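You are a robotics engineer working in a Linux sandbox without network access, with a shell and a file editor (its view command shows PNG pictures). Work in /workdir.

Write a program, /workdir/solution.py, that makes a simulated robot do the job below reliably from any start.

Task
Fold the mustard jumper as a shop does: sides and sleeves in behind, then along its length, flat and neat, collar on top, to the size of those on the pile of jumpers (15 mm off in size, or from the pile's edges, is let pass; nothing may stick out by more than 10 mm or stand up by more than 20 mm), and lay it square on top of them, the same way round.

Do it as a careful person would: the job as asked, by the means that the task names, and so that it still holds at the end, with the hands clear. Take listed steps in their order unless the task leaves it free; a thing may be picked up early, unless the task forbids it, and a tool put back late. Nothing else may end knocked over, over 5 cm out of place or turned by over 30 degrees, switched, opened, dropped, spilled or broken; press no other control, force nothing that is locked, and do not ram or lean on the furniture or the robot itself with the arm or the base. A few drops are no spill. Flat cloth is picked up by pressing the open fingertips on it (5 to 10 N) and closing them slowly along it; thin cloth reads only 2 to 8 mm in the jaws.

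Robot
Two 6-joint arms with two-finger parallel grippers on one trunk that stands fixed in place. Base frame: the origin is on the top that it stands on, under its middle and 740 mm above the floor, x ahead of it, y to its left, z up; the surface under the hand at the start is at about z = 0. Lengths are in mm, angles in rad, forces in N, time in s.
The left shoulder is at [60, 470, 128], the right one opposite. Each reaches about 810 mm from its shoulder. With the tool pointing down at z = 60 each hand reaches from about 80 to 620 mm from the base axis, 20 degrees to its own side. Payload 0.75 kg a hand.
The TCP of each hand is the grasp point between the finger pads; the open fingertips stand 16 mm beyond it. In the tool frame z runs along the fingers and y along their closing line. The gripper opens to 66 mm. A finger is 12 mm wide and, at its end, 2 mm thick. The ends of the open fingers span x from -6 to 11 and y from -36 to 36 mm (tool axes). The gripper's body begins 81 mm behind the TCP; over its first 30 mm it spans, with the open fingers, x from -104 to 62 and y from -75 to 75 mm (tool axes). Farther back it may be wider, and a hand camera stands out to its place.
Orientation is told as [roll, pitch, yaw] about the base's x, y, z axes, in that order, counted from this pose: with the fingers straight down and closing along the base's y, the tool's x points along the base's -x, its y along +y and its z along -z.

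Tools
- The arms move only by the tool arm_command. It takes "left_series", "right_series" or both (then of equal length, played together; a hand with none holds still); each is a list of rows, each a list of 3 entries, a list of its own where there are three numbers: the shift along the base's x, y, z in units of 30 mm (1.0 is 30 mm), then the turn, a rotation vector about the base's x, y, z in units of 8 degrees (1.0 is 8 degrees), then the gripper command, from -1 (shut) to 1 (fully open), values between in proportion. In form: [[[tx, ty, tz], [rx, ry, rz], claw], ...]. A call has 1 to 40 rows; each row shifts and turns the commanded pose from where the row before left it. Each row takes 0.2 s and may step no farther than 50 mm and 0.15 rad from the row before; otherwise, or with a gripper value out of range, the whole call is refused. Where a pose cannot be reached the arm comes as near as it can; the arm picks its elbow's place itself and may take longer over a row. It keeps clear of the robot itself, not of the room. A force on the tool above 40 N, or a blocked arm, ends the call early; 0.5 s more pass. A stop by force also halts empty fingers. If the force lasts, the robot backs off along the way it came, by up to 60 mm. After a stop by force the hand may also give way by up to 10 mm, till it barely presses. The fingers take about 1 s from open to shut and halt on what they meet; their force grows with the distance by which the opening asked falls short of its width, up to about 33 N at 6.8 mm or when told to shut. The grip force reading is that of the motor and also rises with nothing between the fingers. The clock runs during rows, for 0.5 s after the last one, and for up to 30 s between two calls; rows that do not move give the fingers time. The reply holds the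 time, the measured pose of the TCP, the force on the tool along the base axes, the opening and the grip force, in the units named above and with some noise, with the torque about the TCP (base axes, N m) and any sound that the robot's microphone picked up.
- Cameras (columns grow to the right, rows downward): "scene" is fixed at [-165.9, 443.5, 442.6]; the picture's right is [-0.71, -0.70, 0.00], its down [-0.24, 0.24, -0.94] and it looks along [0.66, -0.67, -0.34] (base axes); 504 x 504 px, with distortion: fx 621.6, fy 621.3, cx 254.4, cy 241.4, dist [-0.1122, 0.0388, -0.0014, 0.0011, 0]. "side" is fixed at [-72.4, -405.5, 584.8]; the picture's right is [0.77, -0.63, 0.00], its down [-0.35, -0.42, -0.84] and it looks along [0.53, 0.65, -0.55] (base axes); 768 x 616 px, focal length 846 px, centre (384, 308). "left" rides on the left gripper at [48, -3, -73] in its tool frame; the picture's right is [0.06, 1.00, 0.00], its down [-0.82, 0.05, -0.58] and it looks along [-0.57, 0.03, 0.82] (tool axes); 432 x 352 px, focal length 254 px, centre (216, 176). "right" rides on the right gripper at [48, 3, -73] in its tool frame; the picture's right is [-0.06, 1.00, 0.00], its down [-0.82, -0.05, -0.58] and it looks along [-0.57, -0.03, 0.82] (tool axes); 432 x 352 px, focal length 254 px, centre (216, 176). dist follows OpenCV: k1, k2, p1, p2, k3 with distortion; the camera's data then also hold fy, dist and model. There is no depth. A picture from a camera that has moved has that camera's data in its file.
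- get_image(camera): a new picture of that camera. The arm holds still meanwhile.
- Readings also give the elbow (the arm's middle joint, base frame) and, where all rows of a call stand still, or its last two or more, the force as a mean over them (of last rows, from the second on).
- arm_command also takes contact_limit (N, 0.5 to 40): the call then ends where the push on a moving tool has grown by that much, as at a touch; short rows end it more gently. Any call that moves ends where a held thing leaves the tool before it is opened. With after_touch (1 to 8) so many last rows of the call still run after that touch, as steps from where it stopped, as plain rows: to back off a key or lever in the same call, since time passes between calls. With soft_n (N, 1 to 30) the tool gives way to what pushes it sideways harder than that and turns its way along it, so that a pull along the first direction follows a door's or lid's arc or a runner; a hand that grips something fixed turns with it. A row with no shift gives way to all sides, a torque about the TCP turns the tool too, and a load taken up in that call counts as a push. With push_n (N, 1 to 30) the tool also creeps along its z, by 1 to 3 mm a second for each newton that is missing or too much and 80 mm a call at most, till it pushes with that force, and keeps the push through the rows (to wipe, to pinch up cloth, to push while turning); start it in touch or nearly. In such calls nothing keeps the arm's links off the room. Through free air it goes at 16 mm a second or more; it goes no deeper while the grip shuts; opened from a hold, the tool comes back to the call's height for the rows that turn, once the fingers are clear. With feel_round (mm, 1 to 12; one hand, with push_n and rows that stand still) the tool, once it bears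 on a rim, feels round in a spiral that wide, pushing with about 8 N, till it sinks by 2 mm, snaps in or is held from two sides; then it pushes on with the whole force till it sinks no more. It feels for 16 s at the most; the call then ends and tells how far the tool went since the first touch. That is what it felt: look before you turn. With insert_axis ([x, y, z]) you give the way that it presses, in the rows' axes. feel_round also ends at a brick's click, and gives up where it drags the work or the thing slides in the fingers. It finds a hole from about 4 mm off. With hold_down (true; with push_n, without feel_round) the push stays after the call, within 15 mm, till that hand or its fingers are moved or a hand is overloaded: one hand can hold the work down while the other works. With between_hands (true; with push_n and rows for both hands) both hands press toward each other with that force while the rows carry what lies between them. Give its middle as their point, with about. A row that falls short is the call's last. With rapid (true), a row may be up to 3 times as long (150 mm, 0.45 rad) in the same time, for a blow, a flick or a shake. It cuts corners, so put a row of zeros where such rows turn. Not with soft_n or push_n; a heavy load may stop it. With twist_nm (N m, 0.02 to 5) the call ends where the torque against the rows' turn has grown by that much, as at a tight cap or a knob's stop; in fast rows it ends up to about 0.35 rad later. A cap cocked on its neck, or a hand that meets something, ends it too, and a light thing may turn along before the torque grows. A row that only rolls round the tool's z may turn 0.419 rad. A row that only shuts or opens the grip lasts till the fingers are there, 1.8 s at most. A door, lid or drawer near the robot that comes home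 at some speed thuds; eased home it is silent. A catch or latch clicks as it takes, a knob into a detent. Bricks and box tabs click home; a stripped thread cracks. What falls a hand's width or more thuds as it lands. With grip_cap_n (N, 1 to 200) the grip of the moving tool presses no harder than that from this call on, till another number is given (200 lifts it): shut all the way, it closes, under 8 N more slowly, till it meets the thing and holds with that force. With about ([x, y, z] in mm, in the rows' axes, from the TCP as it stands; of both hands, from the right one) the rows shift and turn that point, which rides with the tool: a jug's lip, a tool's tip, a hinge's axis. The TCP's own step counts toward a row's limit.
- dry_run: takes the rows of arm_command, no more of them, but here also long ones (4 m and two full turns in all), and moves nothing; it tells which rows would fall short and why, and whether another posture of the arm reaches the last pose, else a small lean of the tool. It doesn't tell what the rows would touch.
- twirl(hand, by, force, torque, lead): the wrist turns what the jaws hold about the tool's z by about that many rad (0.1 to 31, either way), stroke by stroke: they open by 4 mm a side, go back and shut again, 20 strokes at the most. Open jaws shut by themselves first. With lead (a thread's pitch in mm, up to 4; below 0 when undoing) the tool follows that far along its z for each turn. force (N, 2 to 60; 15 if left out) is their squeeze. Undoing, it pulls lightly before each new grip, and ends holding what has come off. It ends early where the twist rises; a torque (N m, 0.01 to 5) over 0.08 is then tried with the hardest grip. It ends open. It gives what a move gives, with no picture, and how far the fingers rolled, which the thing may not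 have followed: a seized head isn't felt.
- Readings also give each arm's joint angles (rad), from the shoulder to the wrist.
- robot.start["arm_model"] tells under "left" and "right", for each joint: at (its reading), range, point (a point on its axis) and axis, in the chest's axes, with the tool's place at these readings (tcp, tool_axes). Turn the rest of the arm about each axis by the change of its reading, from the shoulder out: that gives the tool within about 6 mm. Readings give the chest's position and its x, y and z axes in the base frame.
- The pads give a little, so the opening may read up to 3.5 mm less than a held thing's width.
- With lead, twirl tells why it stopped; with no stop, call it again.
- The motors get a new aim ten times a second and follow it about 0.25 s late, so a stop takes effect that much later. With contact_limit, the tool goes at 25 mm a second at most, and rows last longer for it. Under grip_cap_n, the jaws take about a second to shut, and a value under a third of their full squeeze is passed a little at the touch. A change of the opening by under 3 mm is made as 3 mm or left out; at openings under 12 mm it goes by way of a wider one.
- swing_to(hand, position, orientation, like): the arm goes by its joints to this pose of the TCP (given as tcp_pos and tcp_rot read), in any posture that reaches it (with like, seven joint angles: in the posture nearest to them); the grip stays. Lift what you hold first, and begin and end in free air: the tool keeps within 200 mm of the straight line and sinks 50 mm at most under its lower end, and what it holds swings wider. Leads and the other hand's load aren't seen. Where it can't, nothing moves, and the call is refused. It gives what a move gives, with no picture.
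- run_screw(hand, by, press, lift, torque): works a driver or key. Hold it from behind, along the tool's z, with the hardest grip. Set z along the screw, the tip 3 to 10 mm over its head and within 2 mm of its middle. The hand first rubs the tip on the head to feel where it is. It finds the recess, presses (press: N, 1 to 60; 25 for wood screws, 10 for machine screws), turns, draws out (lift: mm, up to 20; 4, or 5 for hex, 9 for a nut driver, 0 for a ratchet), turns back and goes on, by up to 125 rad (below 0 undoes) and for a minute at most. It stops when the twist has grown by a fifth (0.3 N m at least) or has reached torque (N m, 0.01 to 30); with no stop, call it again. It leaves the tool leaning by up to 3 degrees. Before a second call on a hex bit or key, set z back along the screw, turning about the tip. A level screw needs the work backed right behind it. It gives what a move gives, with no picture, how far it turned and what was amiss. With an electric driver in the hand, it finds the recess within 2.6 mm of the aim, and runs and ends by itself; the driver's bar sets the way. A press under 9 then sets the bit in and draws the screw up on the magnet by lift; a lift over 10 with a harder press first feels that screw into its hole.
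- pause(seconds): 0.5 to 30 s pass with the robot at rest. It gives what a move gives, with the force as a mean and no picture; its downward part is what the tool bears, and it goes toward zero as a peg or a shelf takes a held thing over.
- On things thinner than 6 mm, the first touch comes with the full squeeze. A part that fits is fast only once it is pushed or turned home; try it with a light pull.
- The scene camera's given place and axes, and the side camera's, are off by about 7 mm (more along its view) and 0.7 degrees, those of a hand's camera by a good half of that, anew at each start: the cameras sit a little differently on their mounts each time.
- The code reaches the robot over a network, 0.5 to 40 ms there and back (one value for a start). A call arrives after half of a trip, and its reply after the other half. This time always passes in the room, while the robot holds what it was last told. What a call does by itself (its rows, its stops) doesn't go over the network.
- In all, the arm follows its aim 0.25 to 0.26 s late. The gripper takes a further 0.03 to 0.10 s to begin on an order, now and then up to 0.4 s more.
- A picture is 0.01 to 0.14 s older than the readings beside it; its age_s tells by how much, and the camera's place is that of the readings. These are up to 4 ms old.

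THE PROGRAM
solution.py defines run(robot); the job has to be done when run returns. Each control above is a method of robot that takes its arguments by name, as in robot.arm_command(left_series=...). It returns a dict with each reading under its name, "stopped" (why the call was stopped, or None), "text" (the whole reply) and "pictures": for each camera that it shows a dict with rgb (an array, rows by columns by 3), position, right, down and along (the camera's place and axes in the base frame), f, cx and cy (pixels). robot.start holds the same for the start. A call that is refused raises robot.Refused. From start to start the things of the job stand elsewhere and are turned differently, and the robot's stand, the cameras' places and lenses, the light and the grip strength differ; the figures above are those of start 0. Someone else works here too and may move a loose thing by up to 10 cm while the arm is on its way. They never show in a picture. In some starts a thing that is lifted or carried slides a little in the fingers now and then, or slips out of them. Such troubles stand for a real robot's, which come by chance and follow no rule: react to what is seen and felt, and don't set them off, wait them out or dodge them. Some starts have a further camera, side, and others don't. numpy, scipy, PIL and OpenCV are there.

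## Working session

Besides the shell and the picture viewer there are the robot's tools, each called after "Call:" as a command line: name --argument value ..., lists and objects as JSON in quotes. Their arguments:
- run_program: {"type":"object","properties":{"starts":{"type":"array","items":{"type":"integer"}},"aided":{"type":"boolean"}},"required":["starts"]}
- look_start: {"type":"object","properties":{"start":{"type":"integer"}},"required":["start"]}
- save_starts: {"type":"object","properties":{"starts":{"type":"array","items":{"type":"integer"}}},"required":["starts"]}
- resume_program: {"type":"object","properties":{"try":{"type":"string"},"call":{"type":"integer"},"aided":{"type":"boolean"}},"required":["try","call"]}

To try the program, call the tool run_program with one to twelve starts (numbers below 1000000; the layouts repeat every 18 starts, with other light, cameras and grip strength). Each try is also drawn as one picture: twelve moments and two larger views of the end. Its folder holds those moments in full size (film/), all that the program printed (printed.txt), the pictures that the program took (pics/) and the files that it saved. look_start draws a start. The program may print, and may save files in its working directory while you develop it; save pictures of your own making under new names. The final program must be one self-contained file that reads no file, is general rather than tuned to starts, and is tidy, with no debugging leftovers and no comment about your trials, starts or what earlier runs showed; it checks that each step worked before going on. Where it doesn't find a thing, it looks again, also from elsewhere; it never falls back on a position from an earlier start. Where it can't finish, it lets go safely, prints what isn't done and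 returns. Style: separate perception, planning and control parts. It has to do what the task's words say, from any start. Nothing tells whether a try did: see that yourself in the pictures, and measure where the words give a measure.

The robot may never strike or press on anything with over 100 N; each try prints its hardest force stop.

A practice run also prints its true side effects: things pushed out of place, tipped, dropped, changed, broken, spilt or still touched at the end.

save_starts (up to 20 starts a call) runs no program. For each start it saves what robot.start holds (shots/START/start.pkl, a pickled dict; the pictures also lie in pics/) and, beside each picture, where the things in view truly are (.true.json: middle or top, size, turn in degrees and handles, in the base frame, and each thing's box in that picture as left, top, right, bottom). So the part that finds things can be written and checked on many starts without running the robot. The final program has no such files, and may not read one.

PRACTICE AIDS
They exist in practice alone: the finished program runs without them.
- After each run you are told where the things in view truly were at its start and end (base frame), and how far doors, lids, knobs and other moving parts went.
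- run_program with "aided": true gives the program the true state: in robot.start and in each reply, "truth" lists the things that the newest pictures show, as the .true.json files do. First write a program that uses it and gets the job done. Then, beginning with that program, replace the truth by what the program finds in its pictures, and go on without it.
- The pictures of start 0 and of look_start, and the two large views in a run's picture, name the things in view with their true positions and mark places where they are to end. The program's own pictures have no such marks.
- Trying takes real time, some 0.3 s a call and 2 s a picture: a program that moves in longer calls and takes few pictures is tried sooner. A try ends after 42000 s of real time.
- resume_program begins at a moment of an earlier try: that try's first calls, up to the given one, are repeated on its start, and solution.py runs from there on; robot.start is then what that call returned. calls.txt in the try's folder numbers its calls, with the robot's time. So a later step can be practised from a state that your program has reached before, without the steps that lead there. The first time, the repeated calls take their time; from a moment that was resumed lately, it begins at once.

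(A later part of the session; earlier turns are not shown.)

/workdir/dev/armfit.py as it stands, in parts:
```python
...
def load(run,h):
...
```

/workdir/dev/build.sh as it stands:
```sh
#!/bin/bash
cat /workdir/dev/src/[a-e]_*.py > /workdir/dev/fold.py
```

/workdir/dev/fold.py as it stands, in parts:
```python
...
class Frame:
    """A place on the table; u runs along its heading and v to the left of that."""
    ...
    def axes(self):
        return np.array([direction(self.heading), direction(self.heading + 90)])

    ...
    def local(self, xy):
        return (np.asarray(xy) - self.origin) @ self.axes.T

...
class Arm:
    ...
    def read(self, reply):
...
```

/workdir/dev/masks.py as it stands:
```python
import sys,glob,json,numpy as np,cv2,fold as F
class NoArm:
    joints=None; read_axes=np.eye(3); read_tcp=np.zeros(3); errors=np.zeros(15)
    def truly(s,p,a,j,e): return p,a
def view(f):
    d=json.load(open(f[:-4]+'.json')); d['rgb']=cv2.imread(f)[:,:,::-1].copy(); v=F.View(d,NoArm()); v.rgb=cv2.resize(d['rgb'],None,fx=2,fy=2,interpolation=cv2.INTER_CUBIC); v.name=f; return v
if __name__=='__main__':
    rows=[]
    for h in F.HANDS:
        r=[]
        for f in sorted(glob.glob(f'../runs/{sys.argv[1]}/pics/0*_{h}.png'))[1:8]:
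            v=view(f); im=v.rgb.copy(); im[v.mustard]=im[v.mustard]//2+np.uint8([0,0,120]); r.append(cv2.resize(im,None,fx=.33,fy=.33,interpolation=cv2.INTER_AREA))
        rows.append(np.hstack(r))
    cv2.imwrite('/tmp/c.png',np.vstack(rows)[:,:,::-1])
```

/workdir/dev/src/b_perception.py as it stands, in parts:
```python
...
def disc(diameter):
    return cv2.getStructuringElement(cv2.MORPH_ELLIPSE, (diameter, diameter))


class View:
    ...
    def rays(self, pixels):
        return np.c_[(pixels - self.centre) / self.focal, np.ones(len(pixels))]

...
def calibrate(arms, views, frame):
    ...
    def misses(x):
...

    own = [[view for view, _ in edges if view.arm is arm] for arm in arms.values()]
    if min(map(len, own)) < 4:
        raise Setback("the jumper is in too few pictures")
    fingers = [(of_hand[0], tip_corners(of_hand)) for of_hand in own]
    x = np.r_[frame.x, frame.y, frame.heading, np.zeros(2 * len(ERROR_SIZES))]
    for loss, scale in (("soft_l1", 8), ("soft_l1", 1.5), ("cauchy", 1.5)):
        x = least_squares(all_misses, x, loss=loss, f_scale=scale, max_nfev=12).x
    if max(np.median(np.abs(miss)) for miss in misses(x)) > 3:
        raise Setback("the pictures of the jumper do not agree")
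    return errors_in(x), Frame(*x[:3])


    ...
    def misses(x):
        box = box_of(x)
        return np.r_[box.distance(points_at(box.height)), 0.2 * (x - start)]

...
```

View /tmp/s.png

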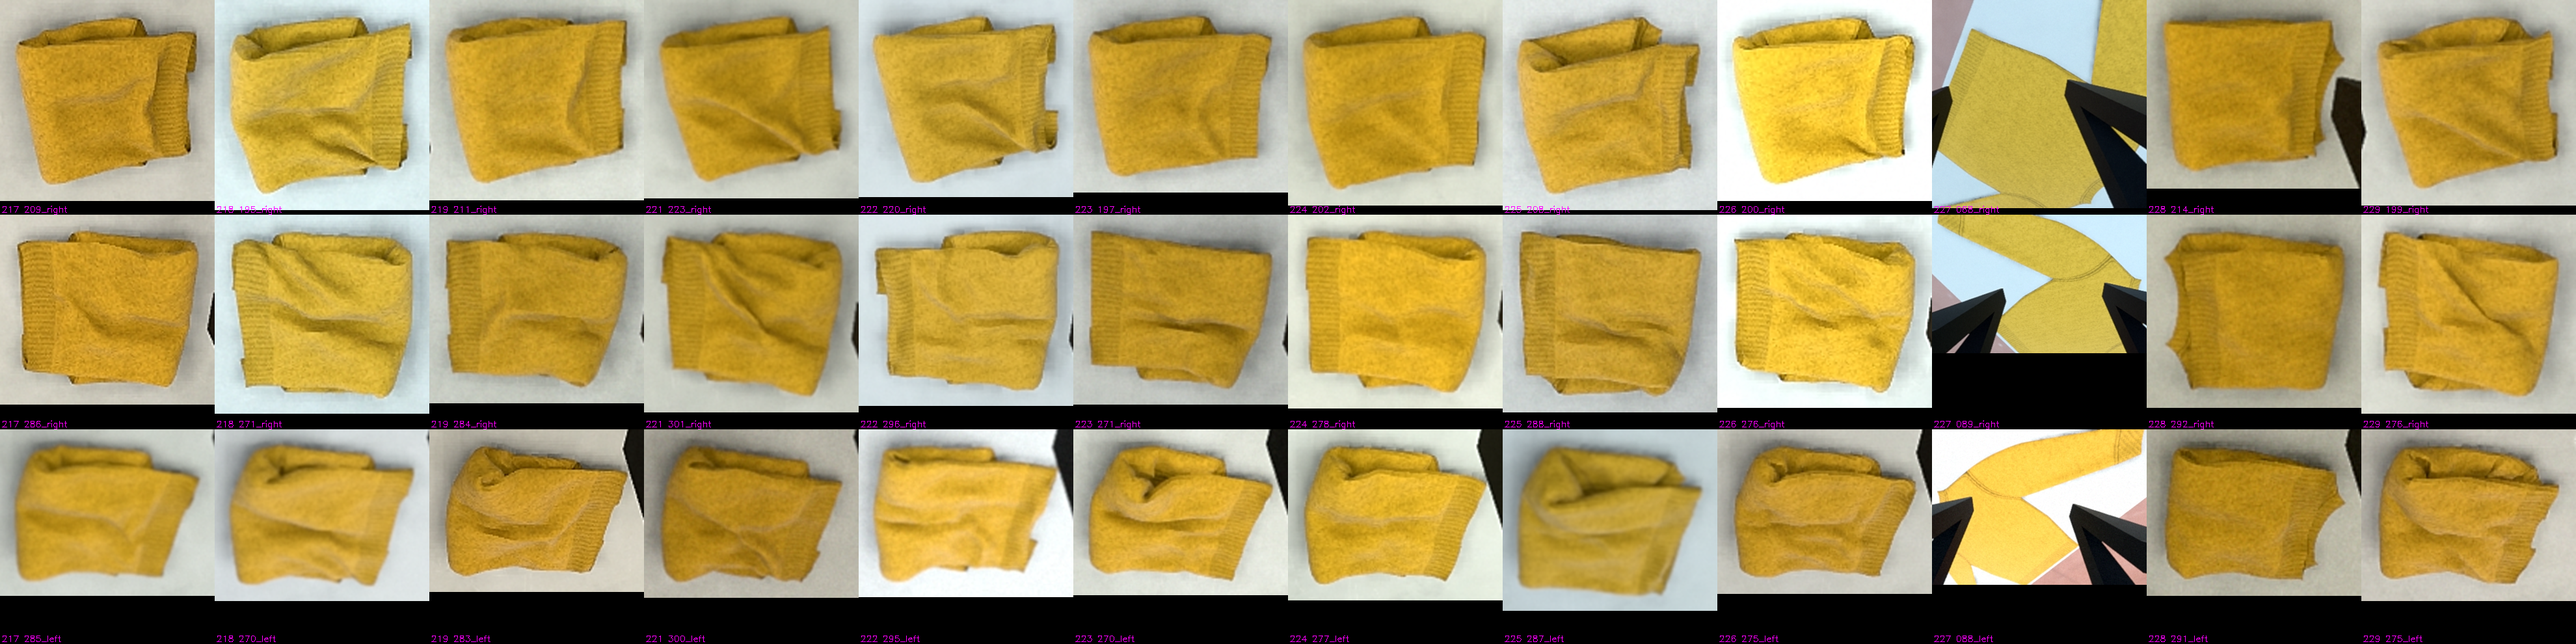

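```bash
cd /workdir/dev; A=.8 python sheet.py 057_start211,057_start220,057_start201,057_start200,057_start213 'lay_held_s*,lay_end_s*,pat_pat_s*@0,pat_end_s*,p2_left,p2_right' 6 2000; for n in 200 201 206 207 209 210 211 213 214 215 216 220; do echo $n $(sed -n '/== lay/,/== pat/p' ../runs/057_start$n/log.txt | grep 'level\|press' | tr '\n' ' '); done
```

```text
200 press |l [229, -93, 14] e[1, -2, 17] F13 g60.3 |r [212, -197, 11] e[0, 1, 10] F22 g60.2 level |l [372, 206, 105] e[3, -3, 8] F2 g12.7 |r [348, 105, 105] e[2, -1, -2] F0 g11.1
201 press |l [228, -97, 12] e[0, -1, 15] F12 g60.1 |r [224, -203, 10] e[1, 1, 14] F20 g59.6 level |l [404, 200, 104] e[2, -1, 8] F1 g11.0 |r [364, 102, 105] e[0, -1, 3] F-1 g9.9
206 press |l [225, -90, 14] e[1, -2, 17] F14 g60.0 |r [213, -195, 9] e[0, 0, 11] F21 g60.4 level |l [357, 206, 109] e[4, -1, 10] F1 g10.6 |r [338, 102, 109] e[2, -1, 0] F0 g12.2
207 press |l [226, -91, 12] e[2, -2, 16] F12 g60.0 |r [213, -195, 10] e[0, 1, 12] F16 g60.3 level |l [353, 201, 105] e[4, -1, 9] F2 g12.2 |r [332, 99, 107] e[1, 1, 4] F2 g12.0
209 press |l [224, -94, 10] e[0, -2, 14] F11 g60.0 |r [215, -200, 12] e[1, 1, 14] F27 g59.4 level |l [404, 204, 107] e[2, -2, 7] F2 g9.6 |r [367, 105, 106] e[-1, -1, 2] F0 g11.3
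210 press |l [238, -90, 13] e[1, 0, 11] F10 g59.8 |r [219, -194, 11] e[1, 2, 15] F19 g60.2 level |l [357, 204, 104] e[3, -1, 6] F2 g12.0 |r [335, 100, 104] e[-2, 0, 2] F-0 g11.2
211 press |l [226, -94, 14] e[2, -2, 17] F17 g59.9 |r [212, -199, 11] e[2, 1, 13] F14 g59.9 level |l [397, 198, 104] e[2, -2, 9] F1 g12.0 |r [359, 100, 98] e[0, -1, -5] F4 g11.5
213 press |l [219, -92, 13] e[0, -7, 11] F10 g59.4 |r [208, -190, 11] e[1, 2, 12] F13 g59.9 level |l [357, 200, 103] e[4, -3, 5] F2 g11.3 |r [332, 99, 101] e[-1, 0, 1] F-0 g11.6
214 press |l [229, -87, 17] e[0, -1, 20] F20 g60.5 |r [202, -190, 13] e[0, 1, 12] F20 g59.5 level |l [366, 206, 102] e[0, 1, 4] F1 g11.8 |r [344, 101, 102] e[-1, 0, 2] F2 g12.5
215 press |l [225, -93, 12] e[1, -3, 16] F12 g59.5 |r [211, -196, 12] e[1, 2, 16] F18 g60.1 level |l [404, 199, 108] e[-1, -1, 4] F2 g13.0 |r [364, 101, 109] e[-1, -1, 6] F1 g13.3
216 press |l [226, -95, 13] e[1, -2, 10] F9 g59.9 |r [224, -200, 11] e[1, 1, 10] F6 g59.7 level |l [377, 202, 106] e[2, -2, 9] F2 g11.6 |r [345, 103, 102] e[0, 0, -3] F-1 g11.1
220 press |l [233, -94, 11] e[1, 0, 9] F14 g59.7 |r [214, -200, 11] e[-1, 1, 12] F29 g60.0 level |l [359, 198, 103] e[3, -2, 8] F2 g11.0 |r [338, 96, 103] e[0, 0, 0] F1 g11.3
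```

View /tmp/s.png

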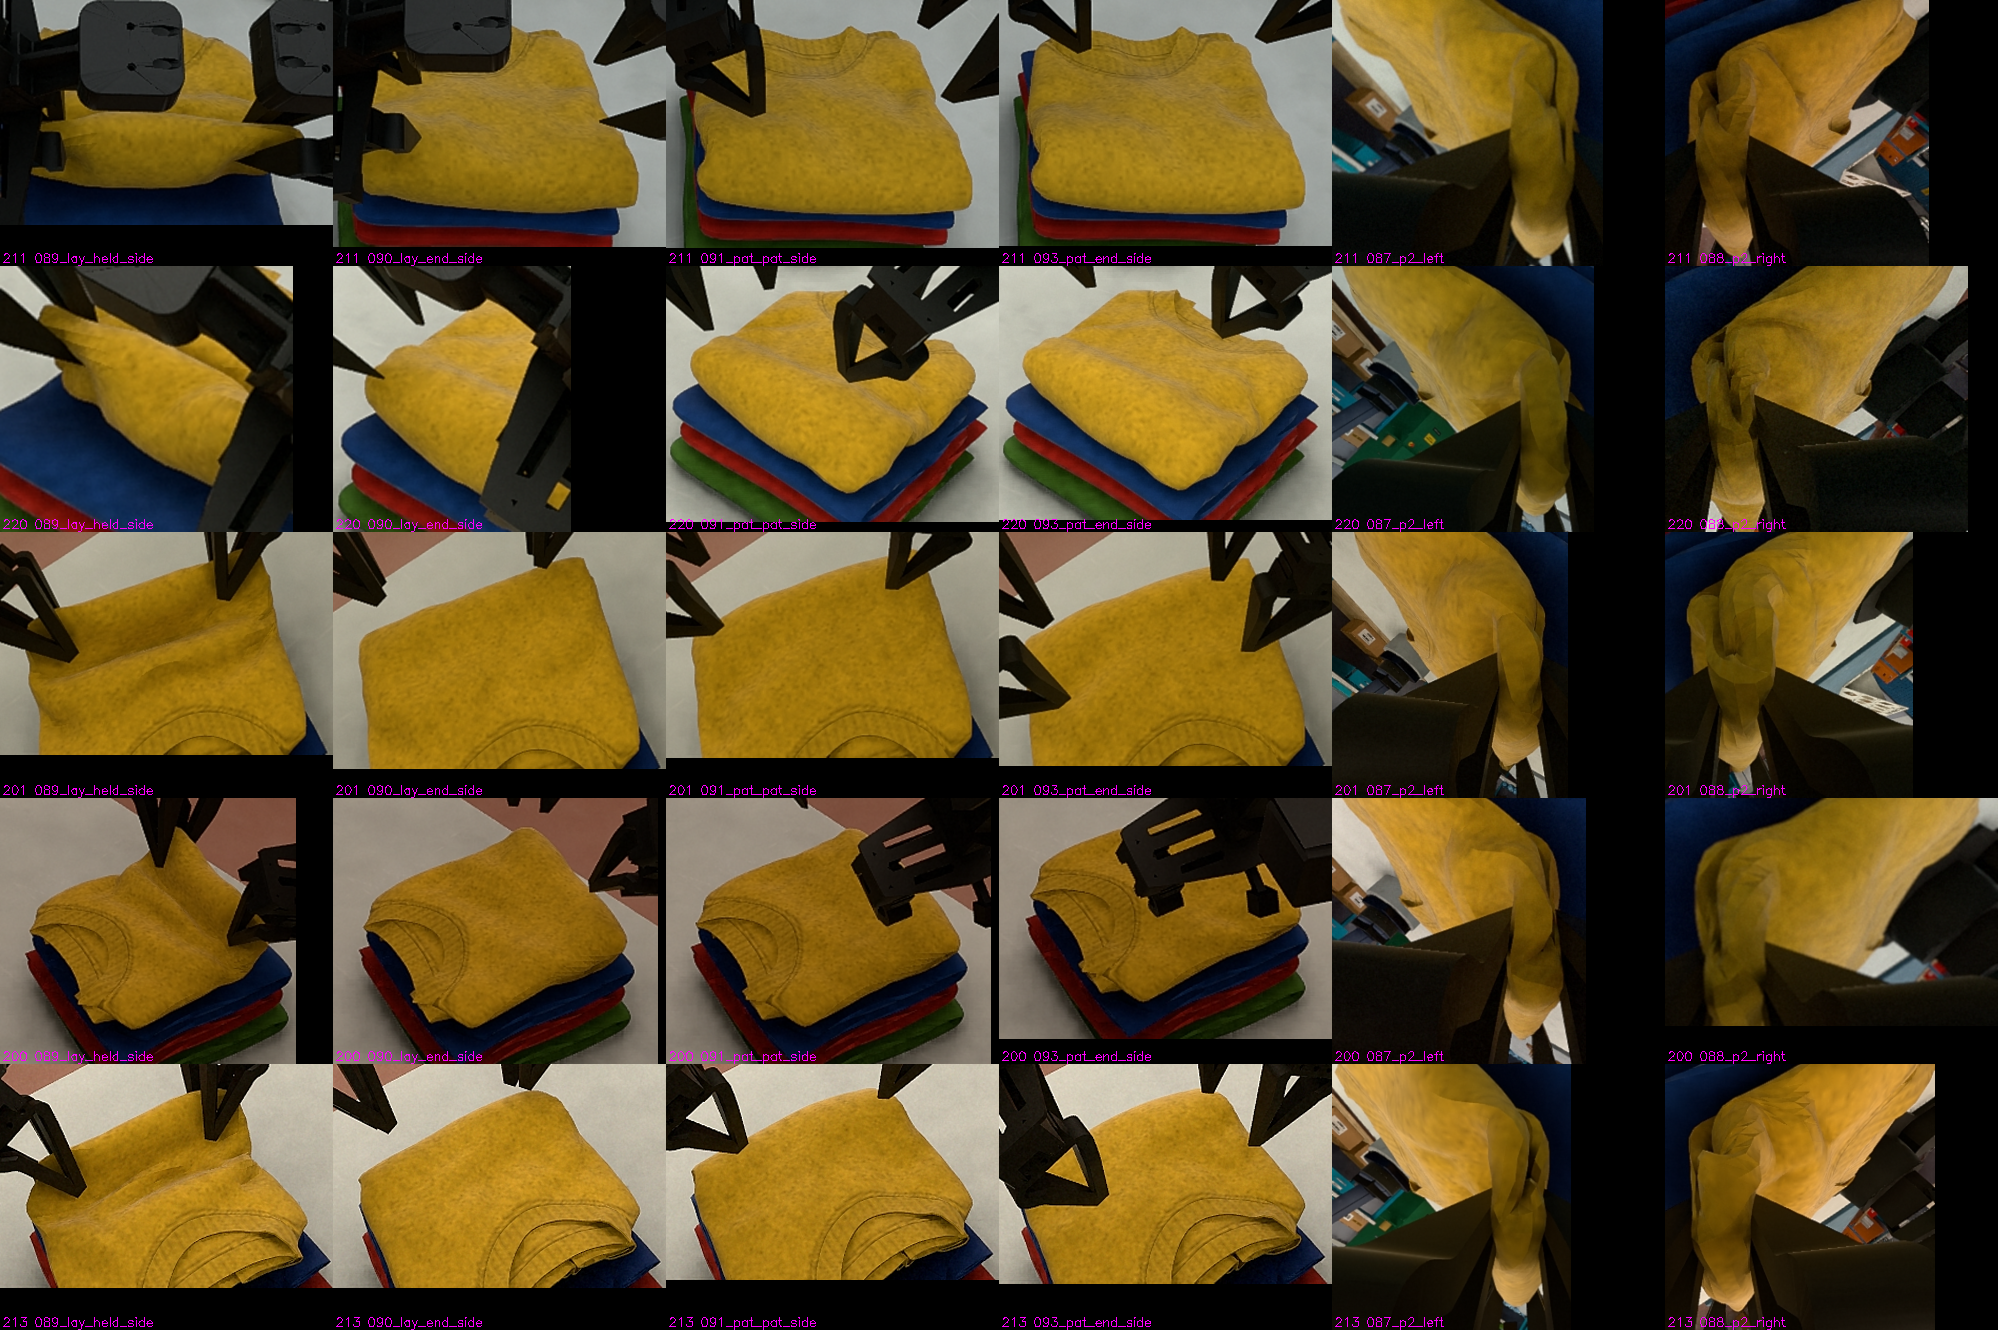

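```bash
cd /workdir/dev; cat > release.py <<'E'
import sys,glob,pickle,numpy as np,fold as F
for run in sorted(glob.glob(f'../runs/{sys.argv[1]}_start*')):
    o=[]; f0=None
    for f in sorted(glob.glob(run+'/*.pkl')):
        if not any(k in f for k in('_lay_','_p2_','_pat_end','_square_left')): continue
        T=pickle.load(open(f,'rb'))['truth'] or []
        for t in T:
            if 'blue' in t['name']: f0=F.Frame(*t['centre'][:2],t['yaw']-90)
        if not any(k in f for k in('p2_left','lay_end','square_left')): continue
        for t in T:
            if 'must' in t['name']:
                c=f0.local(np.array(t['own_corners'])[:,:2]); I=lambda a:np.int_(np.round(a)).tolist()
                o.append(f"n{I(f0.local(t['neck'][:2]))} c{I(f0.local(t['centre'][:2]))} sh{I(c[2:,0])}")
    print(run[-3:],' | '.join(o[:3]))
E
python release.py 057;  OMP_NUM_THREADS=1 python score2.py 057; python - <<'E'
import pickle
print(pickle.load(open('/workdir/runs/057_start211/094_square_left.pkl','rb'))['truth'])
E
```

```text
200 n[-83, 9] c[14, -2] sh[-41, -44] | n[-84, 9] c[21, -1] sh[-41, -44] | n[-84, 7] c[21, -2] sh[-41, -44]
201 n[-88, 3] c[15, -3] sh[-46, -31] | n[-88, 2] c[26, -3] sh[-46, -31] | n[-87, 1] c[27, -4] sh[-45, -32]
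206 n[-82, 7] c[17, -1] sh[-30, -19] | n[-82, 7] c[25, 1] sh[-30, -20] | n[-81, 7] c[26, 2] sh[-30, -19]
207 n[-77, 14] c[16, -2] sh[-36, -34] | n[-72, 10] c[28, -2] sh[-33, -31] | n[-72, 9] c[28, -1] sh[-33, -31]
209 n[-90, -13] c[13, -6] sh[-36, -25] | n[-87, -16] c[22, -5] sh[-35, -25] | n[-87, -17] c[24, -5] sh[-36, -26]
210 n[-82, 8] c[15, -3] sh[-35, -37] | n[-82, 8] c[24, -2] sh[-34, -38] | n[-82, 8] c[24, -2] sh[-33, -38]
211 n[-79, -6] c[16, 1] sh[-30, -12] | n[-71, -11] c[34, -1] sh[-25, -3] | n[-71, -11] c[35, -1] sh[-25, -3]
213 n[-84, -5] c[11, -3] sh[-33, -34] | n[-78, -13] c[24, -5] sh[-32, -27] | n[-77, -14] c[24, -5] sh[-31, -27]
214 n[-82, 23] c[13, 1] sh[-31, -33] | n[-79, 26] c[24, 2] sh[-24, -32] | n[-79, 26] c[24, 3] sh[-24, -32]
215 n[-80, -14] c[15, -2] sh[-44, -18] | n[-80, -15] c[25, -1] sh[-43, -18] | n[-79, -14] c[27, -1] sh[-43, -18]
216 n[-86, 9] c[16, -1] sh[-22, -34] | n[-85, 11] c[27, 1] sh[-20, -34] | n[-84, 12] c[27, 1] sh[-20, -34]
220 n[-85, -3] c[14, 1] sh[-37, -33] | n[-84, -3] c[21, 1] sh[-36, -34] | n[-85, -3] c[20, 1] sh[-36, -35]
200 near/far/right/left median [86, 88, 83, 82] max [96, 88, 88, 87] size 174x166 (184x175) turn -3.0 slab 170x166 W [168, 168, 166, 164, 166]
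201 near/far/right/left median [85, 95, 89, 89] max [93, 96, 95, 92] size 180x178 (190x187) turn -2.4 slab 165x161 W [174, 176, 178, 177, 181]
206 near/far/right/left median [82, 90, 83, 88] max [91, 91, 87, 91] size 172x171 (183x178) turn -0.5 slab 168x164 W [166, 169, 171, 171, 173]
207 near/far/right/left median [80, 88, 86, 87] max [86, 90, 89, 92] size 168x173 (175x181) turn -1.3 slab 168x163 W [171, 176, 173, 171, 175]
209 near/far/right/left median [85, 90, 91, 85] max [99, 93, 94, 90] size 175x176 (192x184) turn 3.2 slab 168x164 W [167, 173, 176, 177, 183]
210 near/far/right/left median [85, 90, 88, 91] max [93, 91, 91, 92] size 175x178 (184x184) turn -2.0 slab 166x162 W [176, 178, 179, 181, 175]
211 near/far/right/left median [75, 101, 86, 82] max [86, 102, 91, 88] size 176x168 (187x179) turn 1.5 slab 168x163 W [155, 163, 168, 174, 177]
213 near/far/right/left median [85, 92, 89, 89] max [95, 95, 90, 89] size 177x177 (190x179) turn 2.5 slab 181x175 W [172, 177, 178, 176, 173]
214 near/far/right/left median [86, 86, 77, 91] max [97, 88, 84, 94] size 173x167 (185x178) turn -5.7 slab 172x167 W [159, 164, 169, 167, 168]
215 near/far/right/left median [80, 91, 90, 88] max [91, 92, 95, 92] size 171x179 (183x187) turn 0.8 slab 168x164 W [167, 176, 178, 182, 186]
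216 near/far/right/left median [84, 89, 81, 92] max [95, 95, 92, 94] size 172x173 (190x187) turn -5.8 slab 167x163 W [164, 171, 175, 179, 181]
220 near/far/right/left median [86, 83, 84, 82] max [96, 87, 87, 85] size 168x166 (183x172) turn 0.7 slab 172x167 W [167, 169, 164, 165, 163]
mean [ 83.3  90.1  85.5  87.2  93.1  92.5  90.2  90.6 167.7 172.2 173.3 174.2
 175.5] sd [3.2 4.3 3.9 3.3 3.9 4.  3.4 2.7 5.7 4.9 5.1 5.8 6.6]
[{'name': 'mustard jumper', 'centre': [372.0, 153.0, 91.0], 'corners': [[293.0, 263.0, 86.0], [245.0, 135.0, 85.0], [392.0, 51.0, 92.0], [453.0, 212.0, 84.0]], 'top_z': 115.0, 'own_corners': [[435.0, 175.0, 89.0], [400.0, 98.0, 90.0], [323.0, 192.0, 82.0], [332.0, 154.0, 88.0]], 'lies_open': 0.21, 'neck': [270.0, 180.0, 88.0]}, {'name': 'folded blue jumper', 'centre': [340.0, 166.0, 64.0], 'size': [184.0, 183.0, 26.0], 'yaw': 70.0, 'tilt': 0, 'foot_top_z': [51.0, 77.0]}, {'name': 'folded red jumper', 'centre': [337.0, 169.0, 38.0], 'size': [184.0, 183.0, 26.0], 'yaw': 71.0, 'tilt': 0, 'foot_top_z': [25.0, 52.0]}, {'name': 'folded green jumper', 'centre': [342.0, 162.0, 13.0], 'size': [184.0, 183.0, 26.0], 'yaw': 68.0, 'tilt': 0, 'foot_top_z': [-1.0, 27.0]}]
```

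View /tmp/s.png

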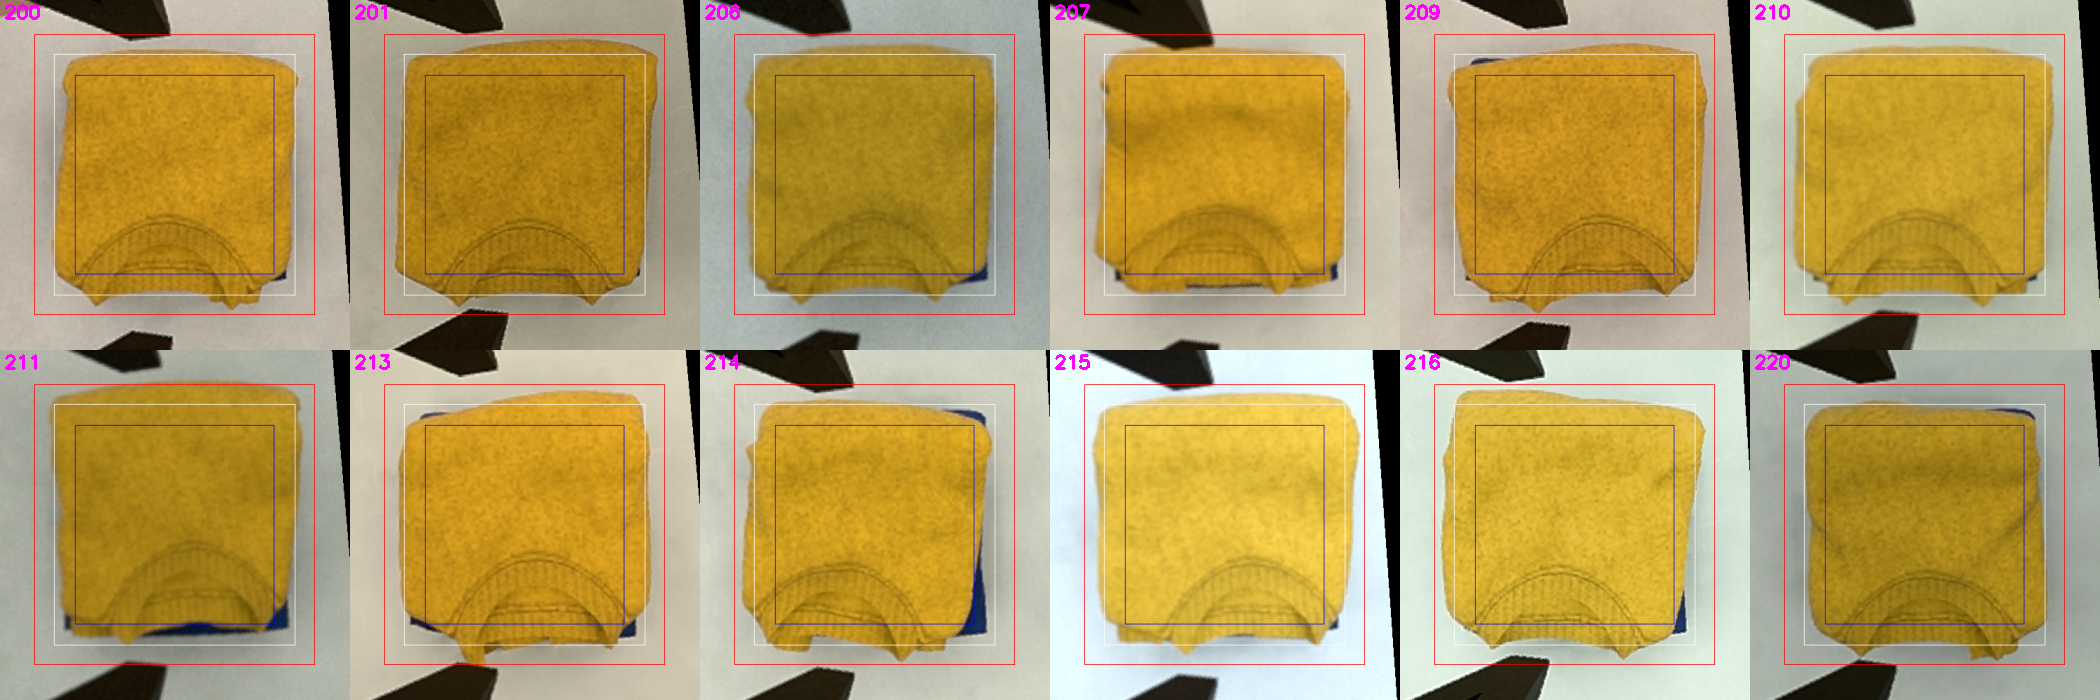

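```bash
cd /workdir/dev; for r in 049 050 051 052; do echo $r; cat ../runs/${r}_*/solution.py | head -30; done; sed -n 40,200p exp.py; sed -n 1,200p mock.py
```

```text
049
import sys; sys.path.insert(0,'/workdir/dev')
import tuck
def run(robot):
    tuck.run(robot,[None,(-50,[(118,-4),(96,-2),(86,11),(70,13)],35,40),(-50,[(118,-4),(96,-2),(86,11),(58,13)],35,40)])
050
import sys; sys.path.insert(0,'/workdir/dev')
import pinch
def run(robot): pinch.run(robot)
051
import sys; sys.path.insert(0,'/workdir/dev')
import pinch
def run(robot): pinch.run(robot)
052
import sys; sys.path.insert(0,'/workdir/dev')
import pinch
def run(robot): pinch.run(robot)
import sys,os,pickle,numpy as np,cv2
sys.path.insert(0,'/workdir/dev')
import fold as F, wrap
from scipy.spatial.distance import cdist
from scipy.spatial.transform import Rotation as Rot
LAY=pickle.load(open('/workdir/dev/layouts.pk','rb'))
BODY=np.array([(x,y,z) for x in(-30,15,62) for y in(-75,-37,0,37,75) for z in(-81,-111)]+[(x,y,z) for x in(-104,-70) for y in(-20,20) for z in(-81,-111,-150)]+[(60,0,-73)]+[(0,y*k,z) for k in(1,-1) for y,z in((36,16),(50,-20),(65,-55))],float)
class Refused(Exception): pass
class Mock:
    Refused=Refused
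    def __init__(s,n):
        s.start=pickle.load(open(f'/workdir/shots/{n}/start.pkl','rb')); L=LAY[n]; s.arm={h:F.Arm(s.start,h) for h in F.HANDS}
        s.q={h:a.joints for h,a in s.arm.items()}; s.cmd={h:(a.read_tcp,a.read_axes) for h,a in s.arm.items()}; s.pose=dict(s.cmd); s.gap=dict.fromkeys(F.HANDS,66.); s.F=dict.fromkeys(F.HANDS,0.); s.t=0
        g=F.table_grid(np.array([180,0.]),400,3).reshape(-1,2); s.P=F.Frame(*L['neck'],L['yaw']).world(g[F.CUT.distance(g)<-1.5]); s.z=2; g=g[F.CUT.distance(g)<-1.5]; s.sl=np.abs(g[:,1])>156
        p=L['pile'].get('blue') or L['pile'].get('green') or ([400,560],-10); s.pile=F.Frame(*p[0],p[1]); s.home=s.pile; s.pick={}; s.worst={}
    def note(s,k,v,*info):
        k=(wrap.S['step'],k)
        if v>s.worst.get(k,(0,))[0]: s.worst[k]=(round(v),*info)
    def tips(s,h): return s.pose[h][0]+s.pose[h][1]@F.FINGERTIPS
    def surface(s,p):
        on=np.abs(s.pile.local(p[:2])).max()<(60 if wrap.S['step']=='return' else 80); c=np.linalg.norm(s.P-p[:2],axis=1).min()<20 and wrap.S['step']!='return'
        return 68*on+(3 if not on else 20)*c
    def arm_command(s,**k):
        n=len(next(iter(k.values()))); assert n<=40; s.t+=.2*n+.5
        for i in range(n):
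            old={h:s.tips(h) for h in F.HANDS}; oldR={h:s.pose[h][1] for h in F.HANDS}; pts={}; opened=[]
            for h,a in s.arm.items():
                if h+'_series' in k:
                    d,w,g=k[h+'_series'][i]; d=np.array(d)*30; w=np.radians(8)*np.array(w); assert np.linalg.norm(d)<=50 and np.linalg.norm(w)<=.15 and -1<=g<=1
                    s.cmd[h]=t,R=s.cmd[h][0]+d,F.rotation(w)@s.cmd[h][1]; p=t+R@F.FINGERTIPS; z=s.surface(p); s.F[h]=max(0,z-p[2])*1.5; p[2]=max(z,p[2])
                    t2,R2,q=a.command_for(p,R,s.q[h]); s.note('jump',np.abs(q-s.q[h]).max()*100-55,h,p.round()); s.q[h]=q; s.pose[h]=t2,R2
                    s.note('reach',np.linalg.norm(t2+R2@F.FINGERTIPS-p)+200*np.linalg.norm(F.turn_between(R,R2))-2,h,p.round(),q.round(1))
                    if p[2]<30: s.note('tilt',np.degrees(np.arccos(-R[2,2]))-45,h,p.round())
                    if g<-.99 and h not in s.pick and s.surface(p)>0 and s.F[h]>0: s.pick[h]=p[:2]
                    s.gap[h]=max((g+1)*33,4*(h in s.pick))
                    if g>-.9 and h in s.pick: opened.append(h)
                t,R,P,A=a.chain(s.q[h]); B=t+BODY@R.T; C=np.vstack([np.linspace(P[2],P[4],8),np.linspace(P[4],t-R[:,2]*110,4)]); pts[h]=np.vstack([B,C]),np.r_[np.zeros(len(B)),[32]*len(C)]
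                s.note('table',8-B[:-6,2].min(),h,t.round()); Q,r=pts[h]
                s.note('pole',(62+r-np.hypot(Q[:,0],Q[:,1])).max(),h,t.round())
                top=77+45*(s.z>50); L=np.abs(s.pile.local(B[:-6,:2])).max(1); s.note('pile',np.minimum(100-15*(wrap.S['step']=='return')-L,top+8-B[:-6,2]).max(),h,t.round())
            s.note('clash',25-(cdist(pts['left'][0],pts['right'][0])-pts['left'][1][:,None]-pts['right'][1]).min(),s.tips('left').round(),s.tips('right').round())
            if opened:
                A=np.array([s.pick.pop(h) for h in opened]); B=np.array([s.tips(h) for h in opened]); Z=B[:,2].mean(); B=B[:,:2]
                if Z>62:
                    fa=F.Frame(*A.mean(0),F.bearing(A[0]-A[1])-90); fb=F.Frame(*B.mean(0),F.bearing(B[0]-B[1])-90); s.P=fb.world(fa.local(s.P)*[-1,1]+[14,0]); s.z=92
                else:
                    d=F.unit((A-B).sum(0)); M=(A+B)/2; nn=d if len(A)==1 else F.unit((M[0]-M[1])[::-1]*[1,-1]); nn=nn*np.sign(nn@d); m=M.mean(0)-nn*(14 if len(A)>1 else 7); e=(s.P-m)@nn*(s.sl if len(A)==1 else 1)
                    s.P=s.P-2*np.maximum(e,0)[:,None]*nn
            on=[h for h in F.HANDS if s.F[h]>1 and s.gap[h]>60]
            if len(on)==2:
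                fa=F.Frame(*(old['left']+old['right'])[:2]/2,F.bearing(old['left']-old['right'])); a,b=s.tips('left'),s.tips('right'); s.P=F.Frame(*(a+b)[:2]/2,F.bearing(a-b)).world(fa.local(s.P))
            p=s.tips('left'); dy=F.wrapped(F.bearing(s.pose['left'][1][:,1])-F.bearing(oldR['left'][:,1])); new=None
            if on==['left'] and p[2]>62: new=F.Frame(*(s.pile.origin+(p-old['left'])[:2]),s.pile.heading+dy)
            elif p[2]<25 and np.abs(s.pile.local(p[:2])).max()<92:
                l=s.pile.local(old['left'][:2]); l=l*min(1,91/np.abs(l).max()); f=F.Frame(*p[:2],s.pile.heading+dy); new=f.moved(*-l)
            if new:
                if s.z>50: s.P=new.world(s.pile.local(s.P))
                s.pile=new; c=new.world([[92,92],[92,-92],[-92,92],[-92,-92]]); s.note('plate',115-np.linalg.norm(F.densified(c[[0,1,3,2]],10)-[60,470],axis=1).min())
        r=dict(stopped=None,text='',t=s.t)
        for h in F.HANDS:
            q=np.zeros(7); q[F.MOVING_JOINTS]=s.q[h]
            r.update({h+'_tcp_pos':s.pose[h][0],h+'_tcp_rot':Rot.from_matrix(s.pose[h][1]@F.FINGERS_DOWN).as_euler('xyz'),h+'_joint angles':q,h+'_finger_gap':s.gap[h],h+'_force':[0,0,s.F[h]]})
        return r
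    def get_image(s,camera):
        if camera not in F.HANDS: return dict(pictures={camera:dict(rgb=np.zeros((9,9,3),np.uint8))})
        t,R=s.pose[camera]; k=F.SIDE[camera]; A=R@Rot.from_matrix(np.array([[.06*k,1,0],[-.82,.05*k,-.58],[-.57,.03*k,.82]]).T).as_matrix(); c=t+R@[48,-3*k,-73]
        u,v=np.meshgrid(np.arange(432)+.5-216,np.arange(352)+.5-176); D=np.dstack([u/254,v/254,u*0+1])@A.T
        at=lambda z:c[:2]+D[...,:2]*(c[2]-z)/np.maximum(-D[...,2:],1e-3)
        im=np.full((352,432,3),(170,125,118),np.uint8); X=at(0); im[(X[...,0]<660)&(np.abs(X[...,1])<750)]=210
        M=np.zeros((1200,2000),np.uint8); I=np.round(s.P+[200,1000]).astype(int); M[I[:,0],I[:,1]]=1; M=cv2.erode(cv2.dilate(M,F.disc(7)),F.disc(3)); X=(at(s.z)+[200,1000]).astype(np.float32)
        cloth=cv2.remap(M,X[...,1],X[...,0],0)>0; im[cloth]=(200,160,40)
        im[F.Box(s.pile,171,166,0).distance(at(64))<0]=(40,70,125)
        im[np.abs(np.linalg.norm(s.pile.local(at(74))-[-50,0],axis=-1)-25)<3]=(30,50,90)
        if s.z>50: im[cloth]=(200,160,40)
        cv2.fillPoly(im,[np.array([(126,126),(0,157),(0,351),(45,351),(128,151)]),np.array([(296,137),(292,162),(350,351),(431,351),(431,187)])],(8,8,8))
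        return dict(pictures={camera:dict(rgb=im,position=c,right=A[:,0],down=A[:,1],along=A[:,2],f=254.,cx=216.,cy=176.)})
if __name__=='__main__':
    if os.environ.get('EXP'): import exp; exp.install(**eval(f"dict({os.environ['EXP']})"))
    for n in map(int,sys.argv[1:]):
        os.makedirs(f'/tmp/mock/start{n}',exist_ok=True); os.chdir(f'/tmp/mock/start{n}'); open('log.txt','w'); m=Mock(n); J=wrap.run(m,snaps=bool(os.environ.get('SNAP')))
        L=open('log.txt').read()
        print(n,LAY[n]['neck'],wrap.fr(m.home),'->',wrap.fr(m.pile),L.strip().split('\n')[-1],'calls',wrap.S['calls'],'drags',L.count('g66.0 |')//2,'reseen',len([l for l in L.split('\n') if 'seen 0' in l and float(l.split()[1])<=.9]),*{l.strip() for l in L.split('\n') if 'SETBACK' in l and 'outline is not' not in l or 'Error' in l})
        for k,v in m.worst.items(): print('    ',*k,*v)
```

```bash
cd /workdir/dev; python - <<'E'
p='src/b_perception.py'; s=open(p).read()
a='''    if max(np.median(np.abs(miss)) for miss in misses(x)) > 3:
'''
b='''    if sum(np.median(np.abs(miss)) > 3 for miss in misses(x)) > 1:
'''
assert a in s; s=s.replace(a,b)
open(p,'w').write(s)
E
cat > graze.py <<'E'
"""How much of the cloth drops out of the mask, by the angle at which it is seen."""
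import glob,numpy as np,fold as F,cv2
from masks import view
R=[]
for run in sorted(glob.glob('../runs/05[3-8]_start*')):
  for h in F.HANDS:
    fs=sorted(glob.glob(f'{run}/pics/0*_{h}.png'))[1:8]
    if len(fs)<7: continue
    S=[];Q=[]
    for f in (fs[3],fs[6]):
        v=view(f); hsv=cv2.cvtColor(v.rgb,cv2.COLOR_RGB2HSV); m=cv2.erode(np.uint8((hsv[...,0]>16)&(hsv[...,0]<34)&(hsv[...,1]>85)&(hsv[...,2]>90)),F.disc(9))
        px=np.argwhere(m)[::20,::-1]; r=v.rays(px.astype(float))@v.axes.T; Q+=list(np.hypot(r[:,0],r[:,1])/np.maximum(-r[:,2],.01)); S+=list(hsv[px[:,1],px[:,0],1])
    S=np.array(S);Q=np.array(Q); R.append([int(run[-3:])]+[np.percentile(S[k],10) if k.sum()>5 else 255 for a in np.arange(0,3,.25) for k in[(Q>a)&(Q<a+.25)]])
R=np.int_(R); print(np.arange(0,3,.25)); print(R[np.argsort(R[:,6])][:8]); print(np.median(R,0))
E
./build.sh; OMP_NUM_THREADS=1 python graze.py
```

```text
[0.   0.25 0.5  0.75 1.   1.25 1.5  1.75 2.   2.25 2.5  2.75]
[[227 255 164 158 148 138 128 123 120 115 108 105  96]
 [227 255 172 168 161 151 141 133 130 124 119 111 255]
 [169 255 178 172 163 153 144 136 134 129 125 123 119]
 [174 255 174 172 164 154 144 136 132 128 122 115 112]
 [222 255 180 175 166 155 144 136 132 137 133 126 124]
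 [215 255 179 175 164 155 146 138 131 126 117 109 108]
 [169 255 178 174 166 156 147 140 135 129 124 119 115]
 [171 255 180 176 165 156 148 139 132 126 121 112 103]]
[200.5 255.  204.  200.  191.  182.  172.5 164.5 160.  153.5 148.  143.
 142. ]
```

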